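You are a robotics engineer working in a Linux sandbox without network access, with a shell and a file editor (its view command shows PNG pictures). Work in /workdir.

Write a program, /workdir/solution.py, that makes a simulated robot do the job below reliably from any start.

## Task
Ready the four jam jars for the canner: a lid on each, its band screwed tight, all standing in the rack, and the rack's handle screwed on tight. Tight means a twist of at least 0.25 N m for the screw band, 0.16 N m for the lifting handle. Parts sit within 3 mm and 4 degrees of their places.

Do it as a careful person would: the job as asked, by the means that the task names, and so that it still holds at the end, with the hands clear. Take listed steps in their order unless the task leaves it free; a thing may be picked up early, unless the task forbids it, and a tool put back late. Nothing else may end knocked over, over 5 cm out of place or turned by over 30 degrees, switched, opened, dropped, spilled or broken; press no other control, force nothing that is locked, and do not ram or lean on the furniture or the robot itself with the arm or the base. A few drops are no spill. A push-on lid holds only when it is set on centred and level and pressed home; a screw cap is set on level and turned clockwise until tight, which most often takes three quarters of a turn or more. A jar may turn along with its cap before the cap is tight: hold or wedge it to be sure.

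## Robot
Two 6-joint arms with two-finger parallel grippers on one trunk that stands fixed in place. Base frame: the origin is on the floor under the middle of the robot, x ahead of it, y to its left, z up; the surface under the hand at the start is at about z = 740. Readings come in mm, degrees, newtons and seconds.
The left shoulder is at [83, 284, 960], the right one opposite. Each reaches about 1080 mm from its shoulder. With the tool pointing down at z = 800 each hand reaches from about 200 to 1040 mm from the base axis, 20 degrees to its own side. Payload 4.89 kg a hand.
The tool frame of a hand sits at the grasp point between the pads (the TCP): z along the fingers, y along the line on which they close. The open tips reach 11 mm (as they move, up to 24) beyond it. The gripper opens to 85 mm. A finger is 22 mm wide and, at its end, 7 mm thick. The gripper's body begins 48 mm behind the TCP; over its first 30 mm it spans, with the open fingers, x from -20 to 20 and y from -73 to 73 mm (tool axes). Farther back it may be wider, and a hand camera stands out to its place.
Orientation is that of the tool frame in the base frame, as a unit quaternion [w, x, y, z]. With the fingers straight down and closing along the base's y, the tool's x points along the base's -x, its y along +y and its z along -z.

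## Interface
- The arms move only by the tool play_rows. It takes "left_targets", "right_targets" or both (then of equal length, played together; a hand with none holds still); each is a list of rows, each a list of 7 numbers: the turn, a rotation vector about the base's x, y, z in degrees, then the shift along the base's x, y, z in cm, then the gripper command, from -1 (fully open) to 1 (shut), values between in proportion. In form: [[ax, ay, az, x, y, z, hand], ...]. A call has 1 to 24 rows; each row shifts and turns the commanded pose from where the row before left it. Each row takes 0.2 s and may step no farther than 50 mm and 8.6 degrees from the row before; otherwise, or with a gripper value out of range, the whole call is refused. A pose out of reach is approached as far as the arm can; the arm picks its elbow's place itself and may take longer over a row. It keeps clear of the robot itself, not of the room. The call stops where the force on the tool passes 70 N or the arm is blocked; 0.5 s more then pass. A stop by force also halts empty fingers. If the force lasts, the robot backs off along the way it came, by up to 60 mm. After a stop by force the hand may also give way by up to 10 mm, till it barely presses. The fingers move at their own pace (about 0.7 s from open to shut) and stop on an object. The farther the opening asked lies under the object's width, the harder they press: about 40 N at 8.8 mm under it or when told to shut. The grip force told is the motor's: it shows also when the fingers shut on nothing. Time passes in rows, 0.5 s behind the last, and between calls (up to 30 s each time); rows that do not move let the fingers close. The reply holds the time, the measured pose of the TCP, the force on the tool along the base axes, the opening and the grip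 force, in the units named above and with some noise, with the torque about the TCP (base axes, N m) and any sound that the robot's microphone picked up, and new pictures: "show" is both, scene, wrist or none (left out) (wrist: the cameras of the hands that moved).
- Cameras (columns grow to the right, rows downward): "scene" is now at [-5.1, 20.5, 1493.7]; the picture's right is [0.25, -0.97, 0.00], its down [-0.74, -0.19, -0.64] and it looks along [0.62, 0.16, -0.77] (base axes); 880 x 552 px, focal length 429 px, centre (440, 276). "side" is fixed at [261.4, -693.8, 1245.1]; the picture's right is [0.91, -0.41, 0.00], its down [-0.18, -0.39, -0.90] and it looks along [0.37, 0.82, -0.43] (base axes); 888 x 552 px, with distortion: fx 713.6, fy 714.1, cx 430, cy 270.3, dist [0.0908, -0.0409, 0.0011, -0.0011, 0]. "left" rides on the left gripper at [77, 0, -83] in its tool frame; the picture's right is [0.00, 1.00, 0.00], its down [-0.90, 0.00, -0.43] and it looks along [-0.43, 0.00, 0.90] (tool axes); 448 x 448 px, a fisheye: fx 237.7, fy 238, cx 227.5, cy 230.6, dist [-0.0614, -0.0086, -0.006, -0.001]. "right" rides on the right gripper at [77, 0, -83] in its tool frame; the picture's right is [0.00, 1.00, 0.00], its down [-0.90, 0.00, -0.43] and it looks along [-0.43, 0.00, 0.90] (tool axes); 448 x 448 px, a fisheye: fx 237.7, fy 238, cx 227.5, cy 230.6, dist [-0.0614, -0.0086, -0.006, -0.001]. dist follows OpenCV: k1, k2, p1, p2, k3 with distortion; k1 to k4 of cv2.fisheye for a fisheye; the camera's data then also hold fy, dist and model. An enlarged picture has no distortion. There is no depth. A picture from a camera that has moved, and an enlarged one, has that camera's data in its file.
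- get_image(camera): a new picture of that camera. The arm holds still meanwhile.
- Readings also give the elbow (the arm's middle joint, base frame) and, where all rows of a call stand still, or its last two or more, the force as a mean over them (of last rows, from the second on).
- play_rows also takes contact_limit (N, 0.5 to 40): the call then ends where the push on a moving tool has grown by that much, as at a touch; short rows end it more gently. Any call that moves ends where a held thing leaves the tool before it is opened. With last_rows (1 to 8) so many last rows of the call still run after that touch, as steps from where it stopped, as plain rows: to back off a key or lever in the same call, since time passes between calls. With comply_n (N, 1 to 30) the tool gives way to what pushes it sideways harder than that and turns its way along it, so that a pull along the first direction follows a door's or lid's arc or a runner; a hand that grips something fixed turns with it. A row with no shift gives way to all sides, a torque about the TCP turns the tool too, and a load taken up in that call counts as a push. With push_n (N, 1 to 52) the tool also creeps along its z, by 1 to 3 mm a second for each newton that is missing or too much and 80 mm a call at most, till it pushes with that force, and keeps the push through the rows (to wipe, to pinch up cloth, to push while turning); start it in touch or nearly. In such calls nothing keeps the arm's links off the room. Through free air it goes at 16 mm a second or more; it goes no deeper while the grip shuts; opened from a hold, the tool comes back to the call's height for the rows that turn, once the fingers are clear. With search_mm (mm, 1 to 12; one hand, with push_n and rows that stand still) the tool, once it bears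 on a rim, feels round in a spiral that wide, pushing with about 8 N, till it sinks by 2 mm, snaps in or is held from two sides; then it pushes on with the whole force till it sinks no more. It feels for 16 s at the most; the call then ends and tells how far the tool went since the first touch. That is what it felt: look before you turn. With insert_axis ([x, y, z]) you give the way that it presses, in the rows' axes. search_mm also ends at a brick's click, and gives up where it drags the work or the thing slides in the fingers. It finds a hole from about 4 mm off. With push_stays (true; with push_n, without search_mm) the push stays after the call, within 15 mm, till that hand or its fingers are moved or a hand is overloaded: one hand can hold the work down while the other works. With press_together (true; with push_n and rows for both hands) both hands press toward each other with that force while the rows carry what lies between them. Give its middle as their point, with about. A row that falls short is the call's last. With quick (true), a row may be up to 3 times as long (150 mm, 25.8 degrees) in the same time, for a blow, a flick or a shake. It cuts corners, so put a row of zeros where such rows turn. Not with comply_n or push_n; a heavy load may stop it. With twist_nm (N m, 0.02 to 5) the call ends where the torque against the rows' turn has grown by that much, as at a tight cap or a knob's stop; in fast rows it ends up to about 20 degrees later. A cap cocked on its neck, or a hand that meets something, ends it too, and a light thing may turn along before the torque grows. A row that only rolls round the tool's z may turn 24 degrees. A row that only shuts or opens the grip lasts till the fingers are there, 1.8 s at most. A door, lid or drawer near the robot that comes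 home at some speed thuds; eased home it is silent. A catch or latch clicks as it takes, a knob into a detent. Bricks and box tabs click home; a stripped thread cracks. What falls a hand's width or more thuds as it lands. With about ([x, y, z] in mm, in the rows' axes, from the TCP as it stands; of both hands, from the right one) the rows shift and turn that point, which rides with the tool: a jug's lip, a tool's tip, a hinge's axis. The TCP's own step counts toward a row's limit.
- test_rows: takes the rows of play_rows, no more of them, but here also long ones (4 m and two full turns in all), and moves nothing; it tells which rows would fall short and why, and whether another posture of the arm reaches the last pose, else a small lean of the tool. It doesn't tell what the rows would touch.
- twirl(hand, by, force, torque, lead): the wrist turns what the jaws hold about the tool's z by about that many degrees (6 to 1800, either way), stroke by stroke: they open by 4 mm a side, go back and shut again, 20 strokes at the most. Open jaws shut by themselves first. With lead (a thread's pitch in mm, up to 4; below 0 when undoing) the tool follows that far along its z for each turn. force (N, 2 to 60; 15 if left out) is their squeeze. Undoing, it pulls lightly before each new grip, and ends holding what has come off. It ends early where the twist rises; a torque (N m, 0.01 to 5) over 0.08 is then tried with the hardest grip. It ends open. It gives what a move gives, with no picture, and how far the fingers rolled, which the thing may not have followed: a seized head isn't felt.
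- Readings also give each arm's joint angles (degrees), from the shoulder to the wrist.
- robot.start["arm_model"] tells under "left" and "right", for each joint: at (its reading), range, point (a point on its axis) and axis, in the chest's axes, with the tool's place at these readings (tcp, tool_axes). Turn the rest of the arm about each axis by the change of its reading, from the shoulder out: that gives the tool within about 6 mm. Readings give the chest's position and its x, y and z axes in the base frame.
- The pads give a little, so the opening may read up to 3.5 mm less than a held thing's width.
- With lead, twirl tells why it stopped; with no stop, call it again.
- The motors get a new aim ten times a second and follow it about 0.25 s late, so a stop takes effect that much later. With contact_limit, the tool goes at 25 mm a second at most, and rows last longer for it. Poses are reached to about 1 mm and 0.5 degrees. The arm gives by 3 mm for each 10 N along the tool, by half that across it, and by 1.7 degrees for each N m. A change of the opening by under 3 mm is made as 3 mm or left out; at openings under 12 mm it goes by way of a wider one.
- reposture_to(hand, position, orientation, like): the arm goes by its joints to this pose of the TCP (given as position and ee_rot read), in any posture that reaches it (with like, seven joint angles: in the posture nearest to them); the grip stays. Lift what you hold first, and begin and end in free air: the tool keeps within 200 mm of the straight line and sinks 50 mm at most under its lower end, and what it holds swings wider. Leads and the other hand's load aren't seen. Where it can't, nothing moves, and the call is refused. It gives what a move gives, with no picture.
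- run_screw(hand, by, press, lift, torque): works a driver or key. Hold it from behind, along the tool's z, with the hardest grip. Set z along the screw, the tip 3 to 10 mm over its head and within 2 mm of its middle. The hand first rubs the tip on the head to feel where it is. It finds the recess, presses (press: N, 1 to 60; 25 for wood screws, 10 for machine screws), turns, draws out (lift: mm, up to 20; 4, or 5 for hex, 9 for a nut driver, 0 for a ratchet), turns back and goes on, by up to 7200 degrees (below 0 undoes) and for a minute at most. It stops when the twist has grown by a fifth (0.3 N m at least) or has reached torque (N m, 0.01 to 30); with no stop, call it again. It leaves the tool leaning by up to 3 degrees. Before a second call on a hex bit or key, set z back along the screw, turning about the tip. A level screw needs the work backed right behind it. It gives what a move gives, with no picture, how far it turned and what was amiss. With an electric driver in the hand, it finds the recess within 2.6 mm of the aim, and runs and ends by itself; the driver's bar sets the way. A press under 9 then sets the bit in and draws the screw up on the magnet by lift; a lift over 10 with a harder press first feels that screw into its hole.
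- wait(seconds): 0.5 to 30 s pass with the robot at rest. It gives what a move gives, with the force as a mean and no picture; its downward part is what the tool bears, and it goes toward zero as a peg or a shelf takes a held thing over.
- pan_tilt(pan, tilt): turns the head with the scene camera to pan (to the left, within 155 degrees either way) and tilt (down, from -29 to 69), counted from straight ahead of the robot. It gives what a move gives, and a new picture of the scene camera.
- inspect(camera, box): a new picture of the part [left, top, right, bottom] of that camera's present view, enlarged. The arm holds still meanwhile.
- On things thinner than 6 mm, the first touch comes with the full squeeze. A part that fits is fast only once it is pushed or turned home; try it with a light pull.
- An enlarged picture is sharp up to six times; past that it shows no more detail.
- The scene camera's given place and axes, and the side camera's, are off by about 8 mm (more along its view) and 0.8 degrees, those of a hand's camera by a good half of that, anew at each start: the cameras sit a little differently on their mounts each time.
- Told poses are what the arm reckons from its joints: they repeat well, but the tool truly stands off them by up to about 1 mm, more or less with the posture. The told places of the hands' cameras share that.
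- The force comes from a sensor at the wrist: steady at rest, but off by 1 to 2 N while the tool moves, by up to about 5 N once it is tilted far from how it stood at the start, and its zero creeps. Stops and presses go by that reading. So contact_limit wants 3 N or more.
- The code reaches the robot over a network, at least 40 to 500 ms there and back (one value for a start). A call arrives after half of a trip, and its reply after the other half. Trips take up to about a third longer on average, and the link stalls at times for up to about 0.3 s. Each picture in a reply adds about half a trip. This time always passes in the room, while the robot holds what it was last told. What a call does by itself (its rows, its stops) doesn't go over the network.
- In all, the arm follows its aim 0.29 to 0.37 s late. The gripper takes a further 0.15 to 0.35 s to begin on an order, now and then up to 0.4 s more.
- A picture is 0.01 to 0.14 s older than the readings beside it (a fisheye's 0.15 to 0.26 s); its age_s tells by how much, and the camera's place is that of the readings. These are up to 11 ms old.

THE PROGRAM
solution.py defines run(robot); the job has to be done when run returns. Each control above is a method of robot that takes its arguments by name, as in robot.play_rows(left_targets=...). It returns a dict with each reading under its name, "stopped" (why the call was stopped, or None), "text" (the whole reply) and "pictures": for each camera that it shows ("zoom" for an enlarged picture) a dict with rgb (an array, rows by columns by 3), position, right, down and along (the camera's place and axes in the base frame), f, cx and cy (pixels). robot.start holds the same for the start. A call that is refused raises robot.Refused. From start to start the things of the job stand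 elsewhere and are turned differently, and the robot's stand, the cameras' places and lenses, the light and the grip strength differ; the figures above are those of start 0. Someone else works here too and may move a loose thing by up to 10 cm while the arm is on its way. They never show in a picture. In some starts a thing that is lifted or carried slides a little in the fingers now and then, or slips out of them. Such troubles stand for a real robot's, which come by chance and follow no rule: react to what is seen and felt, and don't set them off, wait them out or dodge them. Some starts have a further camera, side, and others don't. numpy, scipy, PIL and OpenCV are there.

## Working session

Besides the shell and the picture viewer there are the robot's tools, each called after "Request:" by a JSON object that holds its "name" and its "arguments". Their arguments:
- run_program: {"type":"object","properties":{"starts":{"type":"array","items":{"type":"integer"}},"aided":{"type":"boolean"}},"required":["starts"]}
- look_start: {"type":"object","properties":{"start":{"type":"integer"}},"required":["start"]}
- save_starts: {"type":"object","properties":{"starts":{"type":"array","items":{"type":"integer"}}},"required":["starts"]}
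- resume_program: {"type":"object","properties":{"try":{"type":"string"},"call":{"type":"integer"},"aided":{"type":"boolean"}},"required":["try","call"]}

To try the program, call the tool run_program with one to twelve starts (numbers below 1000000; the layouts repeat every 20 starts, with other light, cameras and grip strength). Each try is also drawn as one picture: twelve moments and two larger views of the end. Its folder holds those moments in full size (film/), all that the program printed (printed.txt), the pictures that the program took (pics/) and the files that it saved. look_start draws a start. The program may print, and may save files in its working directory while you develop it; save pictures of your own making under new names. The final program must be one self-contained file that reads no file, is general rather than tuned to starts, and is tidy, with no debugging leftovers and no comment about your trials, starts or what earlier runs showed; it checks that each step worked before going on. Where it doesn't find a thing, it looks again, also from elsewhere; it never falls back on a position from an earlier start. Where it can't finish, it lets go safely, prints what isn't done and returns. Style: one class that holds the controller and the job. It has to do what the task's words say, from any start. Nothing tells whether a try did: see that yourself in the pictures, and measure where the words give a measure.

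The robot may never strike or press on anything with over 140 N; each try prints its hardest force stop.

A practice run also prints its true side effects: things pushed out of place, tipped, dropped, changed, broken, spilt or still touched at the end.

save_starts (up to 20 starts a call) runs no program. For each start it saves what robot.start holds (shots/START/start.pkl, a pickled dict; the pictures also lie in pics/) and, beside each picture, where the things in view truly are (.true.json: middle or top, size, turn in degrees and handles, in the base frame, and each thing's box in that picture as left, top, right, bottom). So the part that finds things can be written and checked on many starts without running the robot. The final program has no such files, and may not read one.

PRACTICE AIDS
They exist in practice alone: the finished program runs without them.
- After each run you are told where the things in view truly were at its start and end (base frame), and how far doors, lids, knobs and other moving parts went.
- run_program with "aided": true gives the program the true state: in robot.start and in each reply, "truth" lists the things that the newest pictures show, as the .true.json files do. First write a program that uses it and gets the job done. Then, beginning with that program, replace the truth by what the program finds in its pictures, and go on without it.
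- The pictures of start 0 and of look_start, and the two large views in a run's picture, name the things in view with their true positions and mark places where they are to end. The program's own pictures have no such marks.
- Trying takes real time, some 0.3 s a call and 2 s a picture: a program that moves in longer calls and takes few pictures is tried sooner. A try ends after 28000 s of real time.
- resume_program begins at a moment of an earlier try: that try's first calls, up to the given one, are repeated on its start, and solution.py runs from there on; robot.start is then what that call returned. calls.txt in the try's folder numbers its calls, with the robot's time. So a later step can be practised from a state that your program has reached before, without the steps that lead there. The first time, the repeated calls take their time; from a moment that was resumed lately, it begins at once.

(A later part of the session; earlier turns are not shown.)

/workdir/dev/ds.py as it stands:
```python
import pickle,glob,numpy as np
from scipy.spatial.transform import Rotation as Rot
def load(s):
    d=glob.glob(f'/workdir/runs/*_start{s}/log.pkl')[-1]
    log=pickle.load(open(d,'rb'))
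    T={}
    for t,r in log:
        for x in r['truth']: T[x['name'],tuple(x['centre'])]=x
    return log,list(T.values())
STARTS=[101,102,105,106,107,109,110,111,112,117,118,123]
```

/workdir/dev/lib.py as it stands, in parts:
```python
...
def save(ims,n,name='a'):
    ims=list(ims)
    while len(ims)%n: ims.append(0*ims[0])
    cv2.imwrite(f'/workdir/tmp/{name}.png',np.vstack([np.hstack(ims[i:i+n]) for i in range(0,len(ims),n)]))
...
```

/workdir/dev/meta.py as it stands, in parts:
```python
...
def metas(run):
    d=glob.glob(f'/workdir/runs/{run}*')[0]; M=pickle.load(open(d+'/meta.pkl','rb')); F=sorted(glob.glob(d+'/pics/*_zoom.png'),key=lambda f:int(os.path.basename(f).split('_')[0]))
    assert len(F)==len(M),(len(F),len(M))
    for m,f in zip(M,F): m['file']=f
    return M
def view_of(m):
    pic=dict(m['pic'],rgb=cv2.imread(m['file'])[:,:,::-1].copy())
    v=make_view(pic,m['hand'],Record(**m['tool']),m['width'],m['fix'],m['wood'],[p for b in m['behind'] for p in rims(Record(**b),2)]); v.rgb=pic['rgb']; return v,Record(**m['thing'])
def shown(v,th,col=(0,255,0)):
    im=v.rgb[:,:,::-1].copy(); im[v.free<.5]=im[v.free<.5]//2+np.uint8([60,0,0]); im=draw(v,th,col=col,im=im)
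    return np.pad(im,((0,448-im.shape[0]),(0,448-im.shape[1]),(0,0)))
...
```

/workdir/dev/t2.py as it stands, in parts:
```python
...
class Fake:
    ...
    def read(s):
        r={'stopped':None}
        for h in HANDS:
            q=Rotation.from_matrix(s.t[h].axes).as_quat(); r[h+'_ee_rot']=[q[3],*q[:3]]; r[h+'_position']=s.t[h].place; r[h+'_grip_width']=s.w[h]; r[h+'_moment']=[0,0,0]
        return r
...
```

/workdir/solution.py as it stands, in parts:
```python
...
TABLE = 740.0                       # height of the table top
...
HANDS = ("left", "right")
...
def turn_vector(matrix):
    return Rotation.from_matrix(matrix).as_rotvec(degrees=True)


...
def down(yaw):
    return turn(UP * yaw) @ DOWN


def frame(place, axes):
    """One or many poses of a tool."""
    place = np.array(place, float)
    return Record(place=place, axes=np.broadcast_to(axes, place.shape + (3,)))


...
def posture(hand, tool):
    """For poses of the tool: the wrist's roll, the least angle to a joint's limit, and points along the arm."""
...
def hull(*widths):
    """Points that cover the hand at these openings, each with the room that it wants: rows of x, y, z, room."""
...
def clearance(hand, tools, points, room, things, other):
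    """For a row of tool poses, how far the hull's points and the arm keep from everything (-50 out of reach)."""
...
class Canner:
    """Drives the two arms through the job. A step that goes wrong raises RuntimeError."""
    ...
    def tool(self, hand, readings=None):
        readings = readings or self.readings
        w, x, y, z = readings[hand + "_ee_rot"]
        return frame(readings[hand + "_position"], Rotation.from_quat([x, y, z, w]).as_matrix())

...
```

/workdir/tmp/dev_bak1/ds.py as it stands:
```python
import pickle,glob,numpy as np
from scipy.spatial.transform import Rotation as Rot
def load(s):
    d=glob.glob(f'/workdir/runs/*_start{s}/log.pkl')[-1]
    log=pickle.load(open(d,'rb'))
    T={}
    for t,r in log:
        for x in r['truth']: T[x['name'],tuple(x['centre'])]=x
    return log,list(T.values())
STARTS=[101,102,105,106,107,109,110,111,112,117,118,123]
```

```bash
cd /workdir && grep -v "    turn" runs/012_start3/printed.txt | cut -c1-330; cat dev/meta.py
```

```text
  60 #41 calib right [-0.12, -0.1, -0.04, -5.43, 2.03, -1.71]
  85 #57 calib left [-0.02, -0.36, 0.1, -2.84, 0.77, -0.68]
  85 #57 stock missing [] 
     rack[566.  177.4 740. ] t0 s1.47
     jar[791.3 576.3 787.4] t1 s1.57
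     jar[825.8 409.1 787.7] t2 s1.47
     jar[655.1 332.9 789.1] t3 s1.38
     jar[569.1 324.8 789.5] t2 s1.36
     lid[704.8 -34.4 765.7] t5 s1.54
     lid[ 619.9 -129.9  765.2] t2 s1.52
     lid[ 709.7 -124.6  765.9] t2 s1.52
     lid[614.7 -39.6 765.6] t5 s1.50
     band[798.6 -25.1 756. ] t3 s1.78
     band[573.1 482.1 758.7] t5 s1.72
     band[ 582.9 -233.3  758.6] t5 s1.42
     band[689.2 677.8 757.3] t16 s1.30
     handle[ 818.4 -137.7  807.9] t0 s0.84
  85 #57 TO_STATION 
 104 #59   look l jar[570.2 326.2 790. ] t0 s1.24 d [1.1 1.4 0.5] n1  ERR[0.2 0.2 0. ]/t0
 114 #64   grip l w 56.1 tilt 0 off [-0.2  0.1 -0.6] F [0.0, 0.3, 0.0]
 126 #69   lower l jar 0.1 F [-0.4, 0.5, -1.3] touch
 131 #73   look l jar[379.7  -2.4 781. ] t0 s1.33 d [-0.3 -0.4  0. ] n1  ERR[ 0.7 -0.4  0. ]/t0
 131 #73 PUT_ON lid
 142 #76   look r lid[ 709.2 -124.9  766. ] t0 s1.39 d [-0.5 -0.3  0.1] n1  ERR[-1.8  0.1  0. ]/t0
 153 #83   grip r w 47.9 tilt 0 off [-0.1  0.2  0.1] F [-0.4, -0.4, 0.3]
 157 #86   look r jar[377.4  -2.2 781. ] t0 s1.52 d [-2.3  0.1  0. ] n1  ERR[-1.6 -0.2  0. ]/t0
 157 #87   load r lid fit [-0.4  0.  -0.9] 0.2deg s0.53   ERR[-0.8 -1.1  0.3]/t1
 164 #91   lower r lid 0.9 F [-0.3, -0.7, 0.9] touch
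 168 #95   look r lid[376.6  -1.9 823. ] t0 s1.23 d [-0.7  0.3  1. ] n1  ERR[-1.4  0.1  1. ]/t0
 168 #95 PUT_ON band
 178 #98   look l band[572.7 481.3 757.5] t0 s1.58 d [-0.4 -0.8 -1.2] n1  ERR[ 0.7 -0.7 -0.5]/t0
 188 #105   grip l w 56.8 tilt 0 off [-0.  -0.1 -0.2] F [-0.6, 0.4, 0.2]
 194 #108   look l lidded[379.   -1.8 781. ] t0 s1.28 d [1.6 0.5 0. ] n1  ERR[-0.   0.2  0. ]/t0
 194 #109   load l band fit [ 2.   0.  -4.4] 0.3deg s0.79 used  ERR[ 0.3 -1.8 -2. ]/t0
 201 #113   lower l band 2.4 F [-0.1, -0.5, 1.8] touch
 206 #117   look l band[379.4  -2.7 826.4] t0 s1.62 d [ 0.4 -0.9  0.4] n1  ERR[0.4 0.3 0.4]/t0
 206 #117 TIGHTEN 
 214 #120   look r banded[378.4  -2.  781. ] t0 s1.21 d [-0.6 -0.3  0. ] n1  ERR[-0.6  1.   0. ]/t0
 225 #127   grip r w 55.4 tilt 81 off [ 0.9 -0.2  0. ] F [-1.9, -0.7, 0.4]
 230 #129   look l band[379.6  -2.4 826.4] t0 s1.67 d [ 1.2 -0.4  0.4] n1  ERR[0.6 0.6 0.4]/t0
 238 #134   grip l w 56.4 tilt 0 off [-0.2  0.5 -0.4] F [-1.5, 0.1, 0.8]
 272 #148   look l band[380.3  -3.  821.5] t0 s1.35 d [ 0.7 -0.6  1.5] n1  ERR[ 0.3 -0.   1.5]/t0
 276 #150 TO_RACK 
 282 #153   look l closed[380.   -3.1 781. ] t0 s1.39 d [-0.2 -0.1  0. ] n1  ERR[ 0.  -0.1  0. ]/t0
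 291 #158   grip l w 56.8 tilt 0 off [ 0.4 -0.2 -0.1] F [-0.9, 0.2, 0.9]
 295 #161   look l rack[569.5 177.1 740. ] t0 s1.44 d [ 3.6 -0.3  0. ] n1  ERR[ 0.5 -0.9  0. ]/t0
 295 #162   load l closed fit [ 1.   0.  -2.1] 0.3deg s0.65 used  ERR[-0.2  0.3  0.5]/t0
 304 #166   lower l closed 2.6 F [-1.8, 1.0, -1.9] touch
 308 #170   look l closed[524.  222.8 789. ] t0 s1.54 d [-0.9  0.3  0. ] n1  ERR[ 0.  -0.2  0. ]/t0
 308 #170 TO_STATION 
 313 #172   look l jar[655.3 335.6 790. ] t0 s1.38 d [0.2 2.6 0.9] n1  ERR[0.3 0.6 0. ]/t0
 325 #179   grip l w 56.1 tilt 0 off [-0.1  0.1 -0.4] F [-0.8, 0.4, 0.6]
 338 #184   lower l jar -0.2 F [-0.7, 0.3, -1.3] touch
 343 #188   look l jar[380.   -1.2 781. ] t0 s1.39 d [0.  0.8 0. ] n1  ERR[0.  0.8 0. ]/t0
 343 #188 PUT_ON lid
 347 #190   look l lid[616.  -40.6 766. ] t0 s1.31 d [ 1.3 -1.   0.4] n1  ERR[-0.   0.4  0. ]/t0
 358 #197   grip l w 48.5 tilt 0 off [-0.4 -0.1  0.3] F [-1.4, 0.5, 0.2]
 362 #199    STOP stopped in row 7 (left hand): the held thing left the tool; the commanded pose is now the measured one
 362 #199    SOUND heard: thud
 362 #199 RAISED [('step', 1511), ('put_on', 1408), ('bring', 1329), ('hover', 1050), ('travel', 1038), ('follow', 984), ('play', 974)] ['lid[616.  -40.6 766. ] t0 s1.31']
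Trouble: the lid slipped out of the left hand
 409 #227 stock missing [] 
     rack[567.2 179.6 740. ] t0 s1.45
     closed[522.4 220.9 791.7] t3 s1.64
     jar[791.1 575.9 787.8] t0 s1.69
     jar[825.7 409.1 788.3] t2 s1.56
     jar[378.3  -0.5 778.7] t1 s1.54
     lid[704.9 -34.6 765.9] t4 s1.64
     lid[ 619.9 -129.8  765.5] t0 s1.62
     lid[458.3 -39.4 745. ] t4 s1.56
     band[798.6 -25.2 756. ] t3 s1.89
     band[ 583.  -233.3  758.7] t5 s1.55
     band[689.2 677.8 757.1] t15 s1.41
     handle[ 817.9 -137.7  807.9] t0 s0.91
 409 #227 PUT_ON lid
 424 #229   look r lid[ 619.9 -129.7  766. ] t0 s1.19 d [-0.1  0.1  0.5] n1  ERR[-1.1  1.3  0. ]/t0
 434 #236   grip r w 48.5 tilt 0 off [ 0.8  0.1 -0.2] F [-0.7, -0.2, 0.0]
 439 #239   look r jar[378.6  -1.2 781. ] t0 s1.45 d [ 0.2 -0.7  2.3] n1  ERR[-1.4  0.8  0. ]/t0
 439 #240   load r lid fit [-0.5 -0.   1.9] 4.3deg s0.71 used  ERR[-2.1  0.2 -0.2]/t0
 446 #244   lower r lid -0.5 F [-0.2, -0.2, 0.0] touch
 450 #248   look r lid[378.5  -1.3 821.7] t0 s1.24 d [-0.  -0.1 -0.3] n1  ERR[-1.5  0.7 -0.3]/t0
 450 #248 PUT_ON band
 458 #250   look r band[ 583.5 -233.4  757.5] t0 s1.42 d [ 0.4 -0.1 -1.2] n1  ERR[-0.5  0.6 -0.5]/t0
 468 #257   grip r w 56.8 tilt 0 off [ 0.1  0.3 -0.6] F [-0.3, -0.3, 0.0]
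 473 #260   look r lidded[378.7  -1.6 781. ] t0 s1.41 d [ 0.1 -0.4  0. ] n1  ERR[-1.3  0.4  0. ]/t0
 473 #261   load r band fit [-0.6  0.  -0.9] 0.1deg s0.45   ERR[-0.1 -0.6 -1. ]/t1
 480 #265   lower r band -0.5 F [-0.2, -0.1, 0.0] touch
 484 #269   look r band[378.9  -0.7 825. ] t0 s1.66 d [ 0.2  0.9 -1. ] n1  ERR[-1.1  1.3 -1. ]/t0
 484 #269 TIGHTEN 
 490 #271   look r banded[378.9  -0.6 781. ] t0 s1.24 d [0.2 1.  0. ] n1  ERR[-1.1  1.4  0. ]/t0
 499 #276   grip r w 55.4 tilt 81 off [ 0.8 -0.8 -0.4] F [-2.7, -0.4, 0.3]
 504 #278   look l band[379.5  -1.8 826.3] t0 s1.67 d [ 0.6 -1.2  0.3] n1  ERR[0.5 0.2 0.3]/t0
 513 #284   grip l w 56.8 tilt 0 off [ 0.9  0.2 -0.7] F [-1.7, 0.3, 0.1]
 547 #297   look l band[379.5  -1.4 821.3] t0 s1.39 d [0.  0.4 1.3] n1  ERR[0.5 0.6 1.3]/t0
 550 #299 TO_RACK 
 557 #302   look l closed[379.7  -1.8 781. ] t0 s1.45 d [ 0.2 -0.4  0. ] n1  ERR[0.7 0.2 0. ]/t0
 566 #307   grip l w 56.1 tilt 0 off [ 0.5 -0.9 -0.9] F [-1.4, 1.3, 0.1]
 570 #310   look l rack[571.1 176.9 740. ] t0 s1.58 d [ 3.9 -2.7  0. ] n1  ERR[ 2.1 -1.1  0. ]/t0
 570 #311   load l closed fit [ 0.2 -0.   0.9] 1.1deg s0.54   ERR[-0.2  0.6  0.6]/t0
 578 #315   lower l closed 0.4 F [-2.4, 1.0, -2.1] touch
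 583 #319   look l closed[524.5 131.4 789. ] t0 s1.64 d [-1.2 -0.9  0. ] n1  ERR[ 0.5 -0.6  0. ]/t0
 583 #319 TO_STATION 
 588 #321   look l jar[788.1 577.2 790. ] t0 s1.48 d [-3.   1.3  2.2] n1  ERR[0.1 0.2 0. ]/t0
 600 #328   grip l w 55.4 tilt 0 off [-0.   0.5 -0. ] F [-1.5, 0.2, 0.4]
 616 #334   lower l jar 0.5 F [-1.4, 0.1, -1.0] touch
 621 #338   look l jar[ 373.1 -160.7  781. ] t0 s1.33 d [1.1 1.3 0. ] n1  ERR[1.1 0.3 0. ]/t0
 621 #338 PUT_ON lid
 626 #340   look l lid[705.8 -35.4 766. ] t0 s1.38 d [ 0.8 -0.8  0.1] n1  ERR[-0.2 -0.4  0. ]/t0
 629 #342   look l lid[705.7 -35.7 766. ] t0 s1.37 d [-0.1 -0.2  0. ] n1  ERR[-0.3 -0.7  0. ]/t0
 640 #349   grip l w 48.5 tilt 0 off [ 0.4  0.7 -0.8] F [-0.8, 1.7, 2.7]
 644 #352   look l jar[ 372.7 -160.8  781. ] t0 s1.57 d [-0.4 -0.1  0. ] n1  ERR[0.7 0.2 0. ]/t0
 644 #353   load l lid fit [ 0.4 -0.  -0.6] 1.1deg s0.70   ERR[ 0.6 -0.4 -0.5]/t2
 651 #357   lower l lid 0.3 F [-1.3, 0.7, 1.5] touch
 655 #361   look l lid[ 372.6 -161.1  822.4] t0 s1.39 d [-0.1 -0.3  0.4] n1  ERR[ 0.6 -0.1  0.4]/t0
 655 #361 PUT_ON band
 666 #366   look l band[686.6 677.9 757.7] t15 s1.32 d [-2.6  0.2  0.6] n2  ERR[ 0.6 -0.1  1.7]/t15
 677 #373   grip l w 56.4 tilt 6 off [-0.6  0.5 -0. ] F [-1.3, 1.0, 0.7]
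 687 #377   look l lidded[ 372.1 -160.5  781. ] t0 s1.36 d [-0.6  0.3  0. ] n1  ERR[0.1 0.5 0. ]/t0
 687 #378   load l band fit [ 0.   0.  -0.2] 0.4deg s0.64   ERR[-0.8  0.4  1.2]/t1
 694 #382   lower l band 1.3 F [-1.1, 0.0, 1.3] touch
 698 #386   look l band[ 373.  -161.4  826.5] t0 s1.43 d [ 0.9 -0.9  0.5] n1  ERR[ 1.  -0.4  0.5]/t0
 698 #386 TIGHTEN 
 707 #389   look r banded[ 372.6 -160.9  781. ] t0 s1.25 d [ 0.5 -0.4  0. ] n1  ERR[0.6 0.1 0. ]/t0
 719 #396   grip r w 55.1 tilt 81 off [-0.   0.2  0.1] F [-1.7, -1.3, 0.2]
 724 #398   look l band[ 373.5 -160.5  826.2] t0 s1.66 d [0.9 0.5 0.2] n1  ERR[1.5 0.5 0.2]/t0
 734 #405   grip l w 56.4 tilt 0 off [0.2 0.7 0.5] F [-0.4, 0.1, 0.2]
 769 #420   look l band[ 373.3 -160.5  821.3] t0 s1.55 d [-0.2 -0.1  1.3] n1  ERR[0.3 0.5 1.3]/t0
 773 #422 TO_RACK 
 782 #425   look r closed[ 371.8 -160.1  781. ] t0 s1.84 d [-1.5  0.4  0. ] n1  ERR[-1.2  0.9  0. ]/t0
 793 #432   grip r w 56.8 tilt 12 off [ 0.2 -0.4  0.1] F [-0.9, -0.8, -0.1]
 799 #435   look r rack[567.9 178.9 740. ] t0 s1.25 d [-3.2  2.   0. ] n1  ERR[-1.1  0.9  0. ]/t0
 799 #436   load r closed fit [ 0.2 -0.   0.5] 0.9deg s0.39   ERR[-0.7  0.2  0. ]/t0
 808 #440   lower r closed 0.2 F [-0.1, -2.5, -2.4] touch
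 812 #444   look r closed[614.3 133.7 789. ] t0 s1.79 d [ 1.4 -0.3  0. ] n1  ERR[-0.7  0.7  0. ]/t0
 812 #444 TO_STATION 
 821 #447   look l jar[824.4 410.7 790. ] t0 s1.34 d [-1.4  1.6  1.7] n1  ERR[-0.6 -0.3  0. ]/t0
 833 #454   grip l w 56.1 tilt 0 off [-0.2 -0.1  0.3] F [-1.0, 0.3, -0.1]
 849 #460   lower l jar 0.2 F [-0.9, -0.1, -2.8] touch
 854 #464   look l jar[ 372.6 -161.8  781. ] t0 s1.45 d [0.6 0.2 0. ] n1  ERR[0.6 0.2 0. ]/t0
 854 #464 PUT_ON lid
 857 #466   look l lid[459.4 -41.  745. ] t0 s1.37 d [ 1.1 -1.6 -0. ] n1  ERR[ 0.4 -1.   0. ]/t0
 867 #473   grip l w 47.9 tilt 0 off [ 0.2 -0.1 -0.2] F [-0.9, 0.4, 0.0]
 871 #476   look l jar[ 373.  -161.9  781. ] t0 s1.56 d [ 0.4 -0.   0. ] n1  ERR[1.  0.1 0. ]/t0
 871 #477   load l lid fit [ 0.5  0.  -0.9] 0.7deg s0.76   ERR[-0.1 -0.2 -0. ]/t0
 878 #481   lower l lid 0.2 F [-0.8, 0.5, 0.6] touch
 882 #485   look l lid[ 373.1 -162.4  822.5] t0 s1.40 d [ 0.1 -0.5  0.5] n1  ERR[ 0.1 -0.4  0.5]/t0
 882 #485 PUT_ON band
 887 #487   look l band[800.1 -26.3 757.5] t0 s1.55 d [ 1.5 -1.   1.5] n1  ERR[ 1.1 -0.3 -0.5]/t0
 896 #492   grip l w 56.1 tilt 0 off [-0.8  0.2 -0.4] F [-1.8, -0.2, 7.8]
 901 #495   look l lidded[ 372.4 -162.3  782.2] t1 s1.49 d [-0.5 -0.4  1.2] n1  ERR[ 0.4 -0.3  1.2]/t0
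 901 #496   load l band fit [ 0.4  0.  -1.9] 0.4deg s0.61 used  ERR[ 0.7 -0.3 -1.1]/t0
 908 #500   lower l band 0.3 F [-0.4, 1.1, 0.7] touch
 912 #504   look l band[ 371.8 -161.8  826.7] t0 s1.70 d [-0.7  0.5 -0.5] n1  ERR[ 0.8 -0.8  0.7]/t0
 912 #504 TIGHTEN 
 921 #507   look r banded[ 370.7 -161.9  781. ] t0 s1.26 d [-1.7  0.4 -1.2] n1  ERR[-0.3 -0.9  0. ]/t0
 934 #510 RAISED [('step', 1507), ('tighten', 1430), ('close_on', 1211), ('travel', 1040)] ['banded[ 370.7 -161.9  781. ] t0 s1.26']
Trouble: the right hand fell short
 986 #539 stock missing [] 
     rack[567.1 180.1 740. ] t0 s1.23
     closed[522.7 221.5 791.6] t3 s1.58
     closed[612.4 136.9 791.1] t6 s1.45
     closed[520.7 137.8 792. ] t7 s1.37
     banded[ 370.7 -160.3  780.4] t2 s1.44
     handle[ 818.2 -137.6  807.4] t0 s0.91
 986 #539 TIGHTEN 
1005 #542   look r banded[ 371.2 -161.8  781. ] t0 s1.43 d [ 0.5 -1.4  0.6] n1  ERR[ 0.2 -0.8  0. ]/t0
1020 #549   grip r w 56.1 tilt 81 off [ 1.  -0.1  0.4] F [-3.2, -1.9, 0.5]
1024 #551   look l band[ 371.1 -162.9  826.7] t0 s1.84 d [-0.1 -1.1  0.7] n1  ERR[ 0.1 -0.9  0.7]/t0
1024 #551 RAISED [('step', 1507), ('tighten', 1432), ('take_to_screw', 1383), ('close_on', 1211), ('travel', 1036)] ['band[ 371.1 -162.9  826.7] t0 s1.84']
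Trouble: the left hand has no free way
1077 #580 stock missing [] 
     rack[566.4 177.7 740. ] t0 s1.26
     closed[522.6 220.9 791.4] t3 s1.59
     closed[612.3 137.1 791.4] t6 s1.46
     closed[521.8 138.2 792.4] t7 s1.37
     banded[ 370.2 -161.2  780.1] t2 s1.47
     handle[ 818.5 -137.4  807.2] t1 s0.91
1077 #580 TIGHTEN 
1096 #583   look r banded[ 371.2 -162.1  781. ] t0 s1.26 d [ 0.9 -0.9  0.9] n1  ERR[ 0.2 -0.1  0. ]/t0
1111 #590   grip r w 56.1 tilt 81 off [-0.4  0.1  0.1] F [-3.6, -2.4, 0.7]
1111 #590 RAISED [('step', 1507), ('tighten', 1432), ('take_to_screw', 1380), ('view_point', 1232), ('hover', 1049)] ['banded[ 371.2 -162.1  781. ] t0 s1.26']
Trouble: the left hand has no room to look
1160 #618 stock missing [] 
     rack[566.4 178.1 740. ] t0 s1.25
     closed[522.9 222.6 791.6] t2 s1.58
     closed[612.  137.1 791.5] t6 s1.46
     closed[521.5 138.  792.4] t7 s1.35
     banded[ 370.3 -161.   780.2] t2 s1.46
     handle[ 818.2 -137.6  807.6] t0 s0.91
1160 #618 TIGHTEN 
1178 #621   look r banded[ 370.8 -162.1  781. ] t0 s1.45 d [ 0.5 -1.1  0.8] n1  ERR[-0.2 -0.1  0. ]/t0
1192 #627   grip r w 56.1 tilt 81 off [ 0.  -0.2 -0. ] F [-3.4, -1.7, 0.7]
1197 #629   look l band[ 371.3 -163.5  826.9] t0 s1.84 d [ 0.5 -1.4  0.9] n1  ERR[ 0.3 -1.5  0.9]/t0
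1200 #630 RAISED [('step', 1507), ('tighten', 1432), ('take_to_screw', 1383), ('close_on', 1211), ('travel', 1040)] ['band[ 371.3 -163.5  826.9] t0 s1.84']
Trouble: the left hand fell short
1252 #661 stock missing [] 
     rack[566.3 177.6 740. ] t0 s1.24
     closed[523.1 222.8 791.8] t2 s1.57
     closed[612.  137.1 791.5] t6 s1.45
     closed[522.6 133.4 791. ] t2 s1.41
     banded[ 370.4 -161.5  780.2] t2 s1.48
     handle[ 817.9 -137.5  808.1] t1 s0.90
1252 #661 TIGHTEN 
1270 #664   look r banded[ 371.5 -162.2  781. ] t0 s1.28 d [ 1.1 -0.8  0.8] n1  ERR[ 0.5 -0.2  0. ]/t0
1285 #671   grip r w 56.1 tilt 81 off [ 0.2  0.3 -0.3] F [-3.6, -2.2, 0.2]
1285 #671 RAISED [('step', 1507), ('tighten', 1432), ('take_to_screw', 1380), ('view_point', 1232), ('hover', 1049)] ['banded[ 371.5 -162.2  781. ] t0 s1.28']
Trouble: the left hand has no room to look
1333 #699 stock missing [] 
     rack[566.4 177.4 740. ] t0 s1.23
     closed[523.  222.4 791.8] t2 s1.58
     closed[612.  136.9 791.3] t6 s1.46
     closed[521.4 137.1 792.2] t5 s1.37
     banded[ 370.8 -161.3  780.7] t2 s1.46
     handle[ 818.1 -137.8  807.7] t1 s0.92
1333 #699 TIGHTEN 
1351 #702   look r banded[ 371.  -162.3  781. ] t0 s1.44 d [ 0.3 -1.   0.3] n1  ERR[ 0.  -0.3  0. ]/t0
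1365 #709   grip r w 56.1 tilt 81 off [-0.3  0.1  0.1] F [-3.5, -1.6, 0.6]
1369 #711   look l band[ 371.5 -163.4  826.6] t0 s1.87 d [ 0.4 -1.1  0.6] n1  ERR[ 0.5 -1.4  0.6]/t0
1372 #712 RAISED [('step', 1507), ('tighten', 1432), ('take_to_screw', 1383), ('close_on', 1211), ('travel', 1040)] ['band[ 371.5 -163.4  826.6] t0 s1.87']
Trouble: the left hand fell short
1425 #743 stock missing [] 
     rack[566.5 177.4 740. ] t0 s1.23
     closed[523.3 222.2 792.1] t2 s1.59
     closed[612.4 136.8 791.4] t6 s1.46
     closed[522.1 135.3 791.5] t3 s1.40
     banded[ 370.6 -161.3  780.8] t2 s1.45
     handle[ 818.6 -137.6  807. ] t0 s0.90
1425 #743 TIGHTEN 
1442 #746   look r banded[ 371.4 -162.   781. ] t0 s1.27 d [ 0.8 -0.7  0.2] n1  ERR[0.4 0.  0. ]/t0
1455 #752   grip r w 56.1 tilt 81 off [ 0.  -0.1 -0.1] F [-2.9, -2.0, 3.3]
1455 #752 RAISED [('step', 1507), ('tighten', 1432), ('take_to_screw', 1380), ('view_point', 1232), ('hover', 1049)] ['banded[ 371.4 -162.   781. ] t0 s1.27']
Trouble: the left hand has no room to look
1503 #780 stock missing [] 
     rack[566.8 180.2 740. ] t0 s1.22
     closed[523.2 222.2 792.2] t3 s1.57
     closed[612.3 137.1 791.3] t6 s1.44
     closed[521.6 138.3 792.4] t7 s1.37
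     banded[ 370.6 -160.8  780.8] t2 s1.45
     handle[ 818.5 -137.7  807.2] t0 s0.91
1503 #780 TIGHTEN 
1521 #783   look r banded[ 370.9 -161.5  781. ] t0 s1.25 d [ 0.3 -0.7  0.2] n1  ERR[-0.1  0.5  0. ]/t0
1535 #789   grip r w 56.1 tilt 81 off [ 0.   0.2 -0.7] F [-3.3, -1.0, 0.7]
1539 #791   look l band[ 370.8 -162.6  825.5] t0 s1.85 d [-0.1 -1.1 -0.5] n1  ERR[-0.2 -1.6 -0.5]/t0
1542 #792 RAISED [('step', 1507), ('tighten', 1432), ('take_to_screw', 1383), ('close_on', 1211), ('travel', 1040)] ['band[ 370.8 -162.6  825.5] t0 s1.85']
Trouble: the left hand fell short
1595 #823 stock missing [] 
     rack[566.4 177.2 740. ] t0 s1.22
     closed[523.3 222.7 791.9] t2 s1.57
     closed[612.  137.  791.5] t6 s1.45
     closed[522.4 132.4 790.7] t2 s1.39
     banded[ 369.6 -160.5  780.6] t2 s1.46
     handle[ 818.5 -137.5  806.9] t1 s0.90
1595 #823 TIGHTEN 
1614 #826   look r banded[ 370.2 -161.4  781. ] t0 s1.45 d [ 0.6 -0.8  0.4] n1  ERR[-0.8 -0.4  0. ]/t0
1629 #833   grip r w 56.1 tilt 81 off [ 0.2 -0.1  0.5] F [-3.3, -1.9, 0.2]
1629 #833 RAISED [('step', 1507), ('tighten', 1432), ('take_to_screw', 1380), ('view_point', 1232), ('hover', 1049)] ['banded[ 370.2 -161.4  781. ] t0 s1.45']
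Trouble: the left hand has no room to look
1677 #861 stock missing [] 
     rack[566.8 180.1 740. ] t0 s1.20
     closed[523.4 221.9 791.8] t3 s1.56
     closed[612.1 137.  791.4] t6 s1.44
     closed[521.7 136.9 792.2] t5 s1.34
     banded[ 369.9 -160.6  780.7] t2 s1.40
     handle[ 818.3 -137.7  807.2] t0 s0.91
1677 #861 TIGHTEN 
1696 #864   look r banded[ 370.2 -161.3  781. ] t0 s1.28 d [ 0.2 -0.7  0.3] n1  ERR[-0.8  0.7  0. ]/t0
1711 #871   grip r w 56.1 tilt 81 off [-0.2 -0.2  0.2] F [-3.5, -1.2, 0.5]
1716 #873   look l band[ 370.6 -162.8  826.8] t0 s1.85 d [ 0.4 -1.5  0.8] n1  ERR[-0.4 -0.8  0.8]/t0
1718 #874 RAISED [('step', 1507), ('tighten', 1432), ('take_to_screw', 1383), ('close_on', 1211), ('travel', 1040)] ['band[ 370.6 -162.8  826.8] t0 s1.85']
Trouble: the left hand fell short
1772 #905 stock missing [] 
     rack[566.5 178.3 740. ] t0 s1.23
     closed[523.  222.8 791.5] t2 s1.58
     closed[612.3 136.8 791.3] t6 s1.46
     closed[522.2 132.5 790.9] t1 s1.39
     banded[ 369.9 -160.6  780.6] t2 s1.45
     handle[ 818.4 -137.6  807.1] t0 s0.92
1772 #905 TIGHTEN 
1791 #908   look r banded[ 370.3 -161.5  781. ] t0 s1.46 d [ 0.4 -0.9  0.4] n1  ERR[-0.7  0.5  0. ]/t0
1807 #915   grip r w 56.1 tilt 81 off [0.3 0.4 0.6] F [-4.0, -1.5, 0.6]
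1811 #917   look l band[ 370.2 -162.4  826.6] t0 s1.86 d [-0.1 -0.9  0.6] n1  ERR[ 0.2 -1.4  0.6]/t0
1814 #918 RAISED [('step', 1507), ('tighten', 1432), ('take_to_screw', 1383), ('close_on', 1211), ('travel', 1040)] ['band[ 370.2 -162.4  826.6] t0 s1.86']
Trouble: the left hand fell short
Not done: a band is not tight; only 3 of the jars stand closed in the rack; the handle is not screwed on
real 1693 s, cpu 193, clock 1827
exec(open('/workdir/dev/lib.py').read())
import json
def metas(run):
    d=glob.glob(f'/workdir/runs/{run}*')[0]; M=pickle.load(open(d+'/meta.pkl','rb')); F=sorted(glob.glob(d+'/pics/*_zoom.png'),key=lambda f:int(os.path.basename(f).split('_')[0]))
    assert len(F)==len(M),(len(F),len(M))
    for m,f in zip(M,F): m['file']=f
    return M
def view_of(m):
    pic=dict(m['pic'],rgb=cv2.imread(m['file'])[:,:,::-1].copy())
    v=make_view(pic,m['hand'],Record(**m['tool']),m['width'],m['fix'],m['wood'],[p for b in m['behind'] for p in rims(Record(**b),2)]); v.rgb=pic['rgb']; return v,Record(**m['thing'])
def shown(v,th,col=(0,255,0)):
    im=v.rgb[:,:,::-1].copy(); im[v.free<.5]=im[v.free<.5]//2+np.uint8([60,0,0]); im=draw(v,th,col=col,im=im)
    return np.pad(im,((0,448-im.shape[0]),(0,448-im.shape[1]),(0,0)))
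if __name__=='__main__':
    M=metas(sys.argv[1]); ims=[]
    for m in M:
        if m['n'] in map(int,sys.argv[2:]):
            v,th=view_of(m); f=locate(th,[v]); print(m['n'],th.kind,th.centre,f.centre-th.centre,'%.1f'%angle_between(f.axis,th.axis),'%.2f'%f.score,m['wood'])
            ims+= [shown(v,f)]
    save(ims,min(4,len(ims)))
```

```bash
cd /workdir && cat dev/lib.py && cat > dev/m2.py <<'E'
exec(open('/workdir/dev/meta.py').read().split("if __name__")[0])
M=metas(sys.argv[1]); ims=[]
for m in M:
    if m['n'] in map(int,sys.argv[2:]):
        v,th=view_of(m); ims+=[shown(v,th)]
save(ims,min(3,len(ims)))
E
python3 dev/m2.py 012_start0 89 291 314 331 154 213
```

```text
import sys,os,time; sys.path.insert(0,'/workdir/dev')
from ds import *
for f in ('p0','p1','p2','p3','p4','p5'):
    if os.path.exists(f'/workdir/dev/{f}.py'): exec(compile(open(f'/workdir/dev/{f}.py').read(),f+'.py','exec'))
np.set_printoptions(precision=2,suppress=True,linewidth=200)
def tool_of(r,h):
    q=r[h+'_ee_rot']; return Record(place=np.array(r[h+'_position']),axes=Rotation.from_quat([q[1],q[2],q[3],q[0]]).as_matrix())
def mk(r,h,cam=None,fix=None,wood=None):
    v=make_view(r['pictures'][cam or h],h,tool_of(r,h),r[h+'_grip_width'],np.zeros(6) if fix is None else fix[h],wood); v.rgb=r['pictures'][cam or h]['rgb']; return v
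def survey_views(log,fix=None): return [mk(r,h,fix=fix) for t,r in log if t=='survey' for h in HANDS]
def save(ims,n,name='a'):
    ims=list(ims)
    while len(ims)%n: ims.append(0*ims[0])
    cv2.imwrite(f'/workdir/tmp/{name}.png',np.vstack([np.hstack(ims[i:i+n]) for i in range(0,len(ims),n)]))
KIND={'jam jar':'jar','jar lid':'lid','screw band':'band','lifting handle':'handle','canning rack':'rack'}
def draw(v,th,k=1,col=(0,255,0),im=None):
    if im is None: im=cv2.resize(v.rgb[:,:,::-1],None,fx=k,fy=k,interpolation=cv2.INTER_CUBIC)
    L=outline(th.kind,th.centre[None],th.axis[None],v); px,o,l=L.pixels,L.outward,L.length
    for u,n,w in zip(px[0],o[0],l[0]):
        if w>0:
            u=(u+.5)*k-.5; t=n[::-1]*[1,-1]*2.5
            cv2.line(im,tuple(((u-t)*16).astype(int)),tuple(((u+t)*16).astype(int)),col,1,cv2.LINE_AA,4)
    return im
FIX=pickle.load(open('/workdir/tmp/fix.pkl','rb'))
```

View /workdir/tmp/a.png

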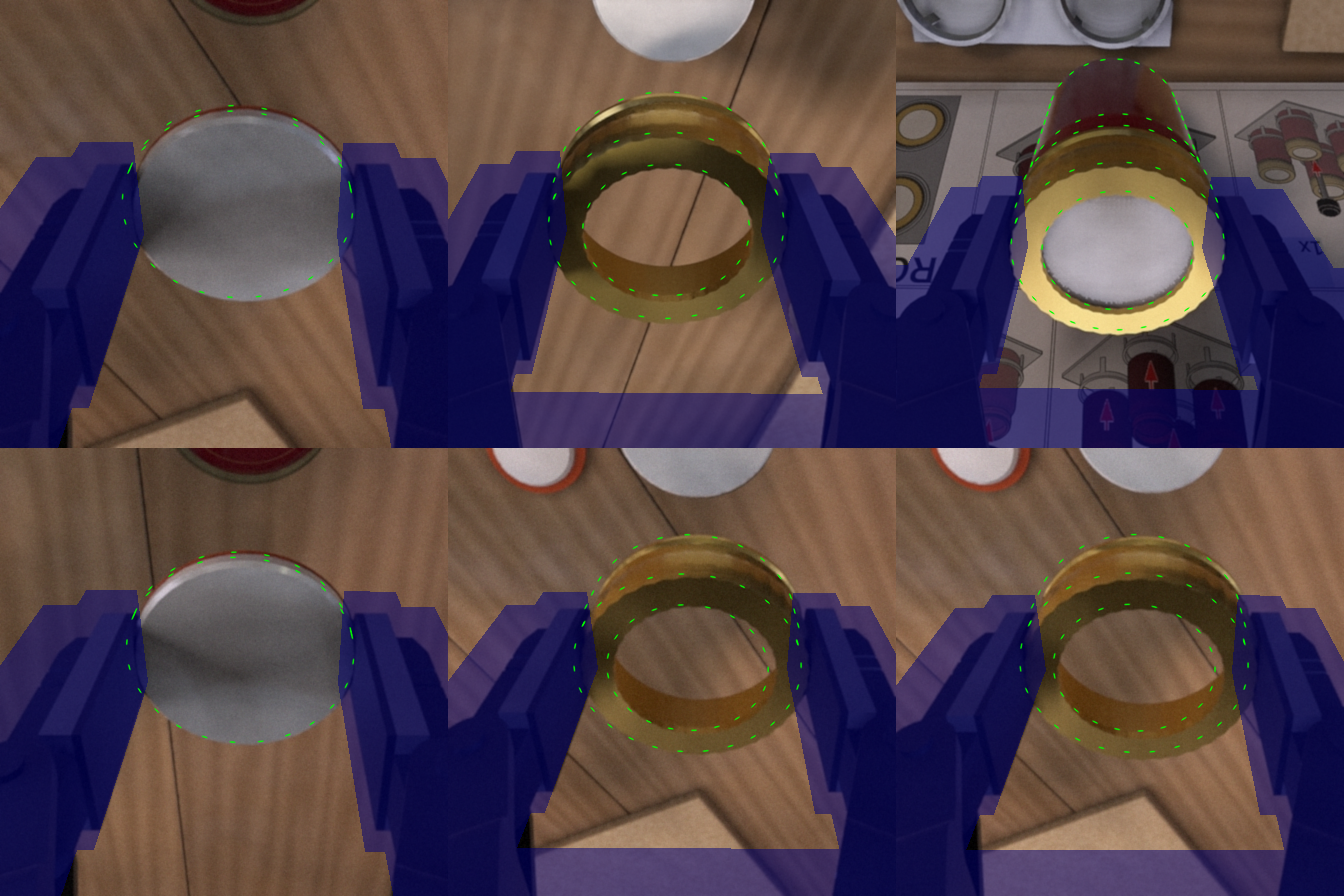

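```bash
cd /workdir && ls runs/012_start3 | head; sed -n '195,202p;506,512p;628,632p' runs/012_start3/calls.txt | cut -c1-400; cat dev/build.sh dev/sub.py; cat dev/base.py | head -60
```

```text
calls.txt
film
film.png
meta.pkl
pics
printed.txt
solution.py
195 354.8 s play_rows
196 355.8 s play_rows
197 358.0 s play_rows
198 359.6 s play_rows
199 361.6 s play_rows
200 362.6 s play_rows
201 365.9 s play_rows
202 369.5 s play_rows
506 921.1 s play_rows
507 921.2 s inspect
508 927.6 s play_rows
509 933.0 s play_rows
510 934.3 s play_rows
511 935.7 s play_rows
512 938.9 s play_rows
628 1196.8 s play_rows
629 1197.0 s inspect
630 1199.5 s play_rows
631 1200.9 s play_rows
632 1201.9 s play_rows
#!/bin/bash
cd /workdir/dev; (for i in 0 1 2 3 4 5 6; do cat p$i.py; [ $i -lt 6 ] && echo; done; [ "$1" = dev ] && cat hook.py) | python3 -c "
import sys,re
s=sys.stdin.read(); s=re.sub(r'\n{4,}','\n\n\n',s); s=re.sub(r'\n+(# -{20,})',r'\n\n\n\1',s); sys.stdout.write(s.rstrip()+'\n')" > ../solution.py; python3 -m py_compile ../solution.py && wc -l ../solution.py
def sub(f,a,b):
    f='/workdir/dev/'+f+'.py'; s=open(f).read(); assert s.count(a)==1,(f,a,s.count(a)); open(f,'w').write(s.replace(a,b))
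import numpy as np, cv2, json
np.set_printoptions(suppress=True,precision=2)
from scipy.spatial.transform import Rotation as Rot
DOWN=np.diag([-1.,1,-1])
def rz(a): return Rot.from_euler('z',a,degrees=True).as_matrix()
def down(yaw): return rz(yaw)@DOWN
class B:
    def __init__(s,robot):
        s.r=robot; s.st=dict(robot.start); s.g={'left':-1,'right':-1}
        for h in s.g:
            if s.st[h+'_grasp_force']>5: s.g[h]=1
        s.cmd={h:s.pose(h) for h in s.g}
    def pose(s,h):
        q=s.st[h+'_ee_rot']; return np.array(s.st[h+'_position']),Rot.from_quat([q[1],q[2],q[3],q[0]]).as_matrix()
    def call(s,name,**k):
        r=getattr(s.r,name)(**k); s.st.update(r); s.last=r; return r
    def show(s,h,tag=''):
        r=s.st; p,R=s.pose(h)
        yaw=np.degrees(np.arctan2(-R[1,0],-R[0,0]))
        extra=[l for l in s.last['text'].split('\n') if not l.startswith(('left_','right_','clock','chest','head'))]
        print(tag,h,'t',r['clock'],'p',p,'yaw %.1f tilt %.1f'%(yaw,np.degrees(np.arccos(min(1,-R[2,2])))),'F',r[h+'_wrist_force'],'M',r[h+'_moment'],'w',r[h+'_grip_width'],'gf',r[h+'_grasp_force'],[e[:150] for e in extra if 'joints allow' not in e])
    def rows(s,h,rows,**k):
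        r=s.call('play_rows',**{h+'_targets':[[float(v) for v in r] for r in rows]},**k)
        p,R=s.cmd[h]
        for w in rows: p=p+10*np.array(w[3:6]); R=Rot.from_rotvec(w[:3],degrees=True).as_matrix()@R
        s.cmd[h]=s.pose(h) if (r['stopped'] or 'push_n' in k or 'comply_n' in k) else (p,R)
        return r
    def move(s,h,p=None,R=None,step=40,turn=8,**k):
        p0,R0=s.cmd[h]
        p=p0 if p is None else np.array(p,float); R=R0 if R is None else R
        rv=Rot.from_matrix(R@R0.T).as_rotvec(degrees=True); d=p-p0
        n=int(max(1,np.ceil(np.linalg.norm(d)/step),np.ceil(np.linalg.norm(rv)/turn)))
        rows=[[*(rv/n),*(d/n/10),s.g[h]]]*n
        for i in range(0,n,24):
            r=s.rows(h,rows[i:i+24],**k)
            if r['stopped']: break
        return r
    def grip(s,h,w):
        s.g[h]=float(np.clip(1-2*w/85,-1,1))
        return s.rows(h,[[0,0,0,0,0,0,s.g[h]]])
    def truth(s,names=None,near=None):
        r=s.call('get_image',camera='scene')
        T=r['truth']
        for t in T:
            if near is None or np.linalg.norm(np.array(t['centre'][:2])-near[:2])<130:
                print('      ',*[v for k,v in t.items() if k not in('size',)])
        return T
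    def zoom(s,cam,X,rad):
        p=s.st.get('_cam_'+cam) or s.call('get_image',camera=cam)['pictures'][cam]
        if cam in('side','scene'): s.st['_cam_'+cam]=p
        d=np.array(X)-p['position']; v=np.array([d@p['right'],d@p['down'],d@p['along']])
        if p.get('model')=='fisheye':
            u=cv2.fisheye.projectPoints(v.reshape(1,1,3),np.zeros(3),np.zeros(3),np.array([[p['f'],0,p['cx']],[0,p['fy'],p['cy']],[0,0,1]]),np.array(p['dist']))[0].ravel()
        else: u=np.array([p['cx'],p['cy']])+p['f']*v[:2]/v[2]
        k=rad*p['f']/np.linalg.norm(d); H,W=p['rgb'].shape[:2]
        return s.call('inspect',camera=cam,box=[int(max(0,u[0]-k)),int(max(0,u[1]-k)),int(min(W,u[0]+k)),int(min(H,u[1]+k))])
```

```bash
cd /workdir && cat > dev/x1.py <<'E'
def run(robot):
    c=Canner(robot); np.set_printoptions(precision=1,suppress=True,linewidth=200)
    for h in HANDS: print(h,c.tool(h).place,c.tool(h).axes.round(2).tolist(),c.readings[h+'_joint angles'],c.readings[h+'_elbow'],posture(h,c.tool(h)).margin)
    def test(h,goal):
        t=c.tool(h); rows=[[*map(float,turn_vector(goal.axes@t.axes.T)),*map(float,(goal.place-t.place)/10),-1]]
        r=robot.test_rows(**{h+'_targets':rows}); return r
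    room=Record(floor=np.full((1,1),TABLE),space=np.full((1,1,1),999.))
    first=True
    for z in (860,836):
      for yaw in range(-180,180,30):
        g=frame([371,-163,z],down(yaw)); r=test('left',g)
        if first: print({k:v for k,v in r.items() if k!='pictures'}); first=False
        gap=clearance('left',frame([g.place],g.axes),hull(57,71),room,[],c.tool('right'))
        print(z,yaw,'roll %.0f margin %.0f'%(posture('left',g).roll,posture('left',g).margin),gap,r['text'][:260].replace('\n',' | '))
E
(cat dev/p[0-6].py; cat dev/x1.py) > solution.py
```

```text
(no output)
```

Request:
{"name": "resume_program", "arguments": {"try": "012_start3", "call": 629}}

```text
start 3: the program ran to its end; ended at 1201 s after 24 calls; force stops 0; side effects: jj jar1 is still touched; picture: runs/013_start3/film.png
truly, at the start (base frame, mm): canning rack middle [569.0, 178.0, 756.0], turned 90.0 degrees; jam jar middle [570.0, 326.0, 790.0], turned -100.0 degrees; jar lid middle [616.0, -41.0, 766.0], turned -87.0 degrees; jam jar middle [825.0, 411.0, 790.0], turned 163.0 degrees; jar lid middle [621.0, -131.0, 766.0], turned -87.0 degrees; jam jar middle [655.0, 335.0, 790.0], turned 124.0 degrees; jar lid middle [706.0, -35.0, 766.0], turned -87.0 degrees; jam jar middle [788.0, 577.0, 790.0], turned 74.0 degrees; jar lid middle [711.0, -125.0, 766.0], turned -87.0 degrees; screw band middle [686.0, 678.0, 756.0], turned 162.0 degrees; screw band middle [572.0, 482.0, 758.0], turned -8.0 degrees; screw band middle [584.0, -234.0, 758.0], turned -171.0 degrees; screw band middle [799.0, -26.0, 758.0], turned 122.0 degrees; lifting handle middle [819.0, -138.0, 810.0], turned 63.0 degrees; lid board middle [711.0, -125.0, 750.0], turned -87.0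 degrees; jar board middle [693.0, 497.0, 744.0], turned -86.0 degrees
truly, at the end (base frame, mm): canning rack middle [569.0, 178.0, 756.0], turned 90.0 degrees; jam jar middle [524.0, 223.0, 789.0], turned -113.0 degrees; jar lid middle [371.0, -162.0, 822.0], turned -120.0 degrees; jam jar middle [371.0, -162.0, 781.0], turned 103.0 degrees; jar lid middle [525.0, 132.0, 830.0], turned -43.0 degrees; jam jar middle [524.0, 132.0, 789.0], turned 94.0 degrees; jar lid middle [615.0, 133.0, 830.0], turned -103.0 degrees; jam jar middle [615.0, 133.0, 789.0], turned 16.0 degrees; jar lid middle [524.0, 223.0, 830.0], turned -26.0 degrees; screw band middle [615.0, 133.0, 828.0], turned -107.0 degrees; screw band middle [524.0, 223.0, 828.0], turned 139.0 degrees; screw band middle [524.0, 132.0, 828.0], turned 42.0 degrees; screw band middle [371.0, -162.0, 826.0], turned 94.0 degrees; lifting handle middle [819.0, -138.0, 810.0], turned 63.0 degrees; chimney middle [372.0, -150.0, 464.0], turned -90.0 degrees; fir tree middle [372.0, -75.0, 481.0], turned -90.0 degrees
0] degrees about the base axes)
836 -90 roll -40 margin 56 [4.9] left hand would fall short: row 1 (row 1: the arm would meet the other arm; short by 165.0 mm and 151.0 degrees; no clear posture reaches the last pose from here; it does with the tool turned by [0.0, 15.0, 0.0] degrees about the base axes)
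836 -60 roll -10 margin 56 [4.9] left hand would fall short: row 1 (row 1: the arm would meet the other arm; short by 165.0 mm and 170.0 degrees; no clear posture reaches the last pose from here; it does with the tool turned by [-8.0, 13.0, 0.0] degrees about the base axes)
836 -30 roll 20 margin 56 [15.5] left hand would fall short: row 1 (row 1: the arm would meet the other arm; short by 165.0 mm and 141.0 degrees; no clear posture reaches the last pose from here; it does with the tool turned by [-13.0, 7.0, 0.0] degrees about the base axes)
836 0 roll 50 margin 56 [15.5] left hand would fall short: row 1 (row 1: the arm would meet the other arm; short by 165.0 mm and 112.0 degrees; no clear posture reaches the last pose from here; it does with the tool turned by [-15.0, 0.0, 0.0] degrees about the base axes)
836 30 roll 80 margin 56 [14.8] left hand would fall short: row 1 (row 1: the arm would meet the other arm; short by 165.0 mm and 83.0 degrees; no clear posture reaches the last pose from here; it does with the tool turned by [-14.0, 4.0, 0.0] degrees about the base axes)
836 60 roll 110 margin 56 [14.9] left hand would fall short: row 1 (row 1: the arm would meet the other arm; short by 165.0 mm and 53.0 degrees; no clear posture reaches the last pose from here; it does with the tool turned by [-14.0, -4.0, 0.0] degrees about the base axes)
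836 90 roll 140 margin 30 [4.9] left hand would fall short: row 1 (row 1: the arm would meet the other arm; short by 166.0 mm and 25.0 degrees; no clear posture reaches the last pose from here; it does with the tool turned by [-15.0, 0.0, 0.0] degrees about the base axes)
836 120 roll 170 margin -0 [4.9] left hand would fall short: row 1 (row 1: the arm would meet the other arm; short by 166.0 mm and 5.0 degrees; no clear posture reaches the last pose from here; it does with the tool turned by [-14.0, 4.0, 0.0] degrees about the base axes)
836 150 roll -160 margin 10 [15.5] left hand would fall short: row 1 (row 1: the arm would meet the other arm; short by 165.0 mm and 34.0 degrees; no clear posture reaches the last pose from here; it does with the tool turned by [-14.0, -4.0, 0.0] degrees about the base axes)
```

```bash
cd /workdir && head -8 runs/013_start3/printed.txt | cut -c1-700
```

```text
left [303.5 -38.8 929.5] [[0.42, -0.91, 0.0], [-0.91, -0.42, 0.0], [-0.0, -0.0, -1.0]] [47.2, 9.5, 0.0, 112.5, 121.9, 90.2, 162.2] [102.1, 364.0, 1379.0] 7.794892532788225
right [ 383.3 -159.   789. ] [[-0.15, -0.26, -0.95], [-0.04, 0.97, -0.26], [0.99, -0.0, -0.16]] [18.2, 53.8, 0.0, 82.9, 55.7, 86.9, 0.8] [384.1, -306.0, 1211.0] 48.17932210709225
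{'stopped': None, 'text': 'left hand would fall short: row 1 (row 1: the arm would meet the other arm; short by 153.0 mm and 63.0 degrees; no clear posture reaches the last pose from here; it does with the tool turned by [-11.0, 11.0, 0.0] degrees about the base axes)', 'left hand would fall short': 'row 1 (row 1: the arm would meet the other arm; short by 153.0 mm and 63.0 degrees; no clear posture reaches the last pose from here; it does with the tool turned by [-11.0, 11.0, 0.0] degrees about the base axes)'}
860 -180 roll -130 margin 40 [2.4] left hand would fall short: row 1 (row 1: the arm would meet the other arm; short by 153.0 mm and 63.0 degrees; no clear posture reaches the last pose from here; it does with the tool turned by [-11.0, 11.0, 0.0] degrees about the base axes)
860 -150 roll -100 margin 57 [2.4] left hand would fall short: row 1 (row 1: the arm would meet the other arm; short by 153.0 mm and 92.0 degrees; no clear posture reaches the last pose from here; it does with the tool turned by [-14.0, 4.0, 0.0] degrees about the base axes)
860 -120 roll -70 margin 57 [2.4] left hand would fall short: row 1 (row 1: the arm would meet the other arm; short by 153.0 mm and 122.0 degrees; no clear posture reaches the last pose from here; it does with the tool turned by [-13.0, 7.0, 0.0] degrees about the base axes)
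860 -90 roll -40 margin 57 [2.4] left hand would fall short: row 1 (row 1: the arm would meet the other arm; short by 153.0 mm and 151.0 degrees; no clear posture reaches the last pose from here; it does with the tool turned by [-11.0, 11.0, 0.0] degrees about the base axes)
860 -60 roll -10 margin 57 [2.4] left hand would fall short: row 1 (row 1: the arm would meet the other arm; short by 153.0 mm and 170.0 degrees; no clear posture reaches the last pose from here; it does with the tool turned by [-8.0, 13.0, 0.0] degrees about the base axes)
```

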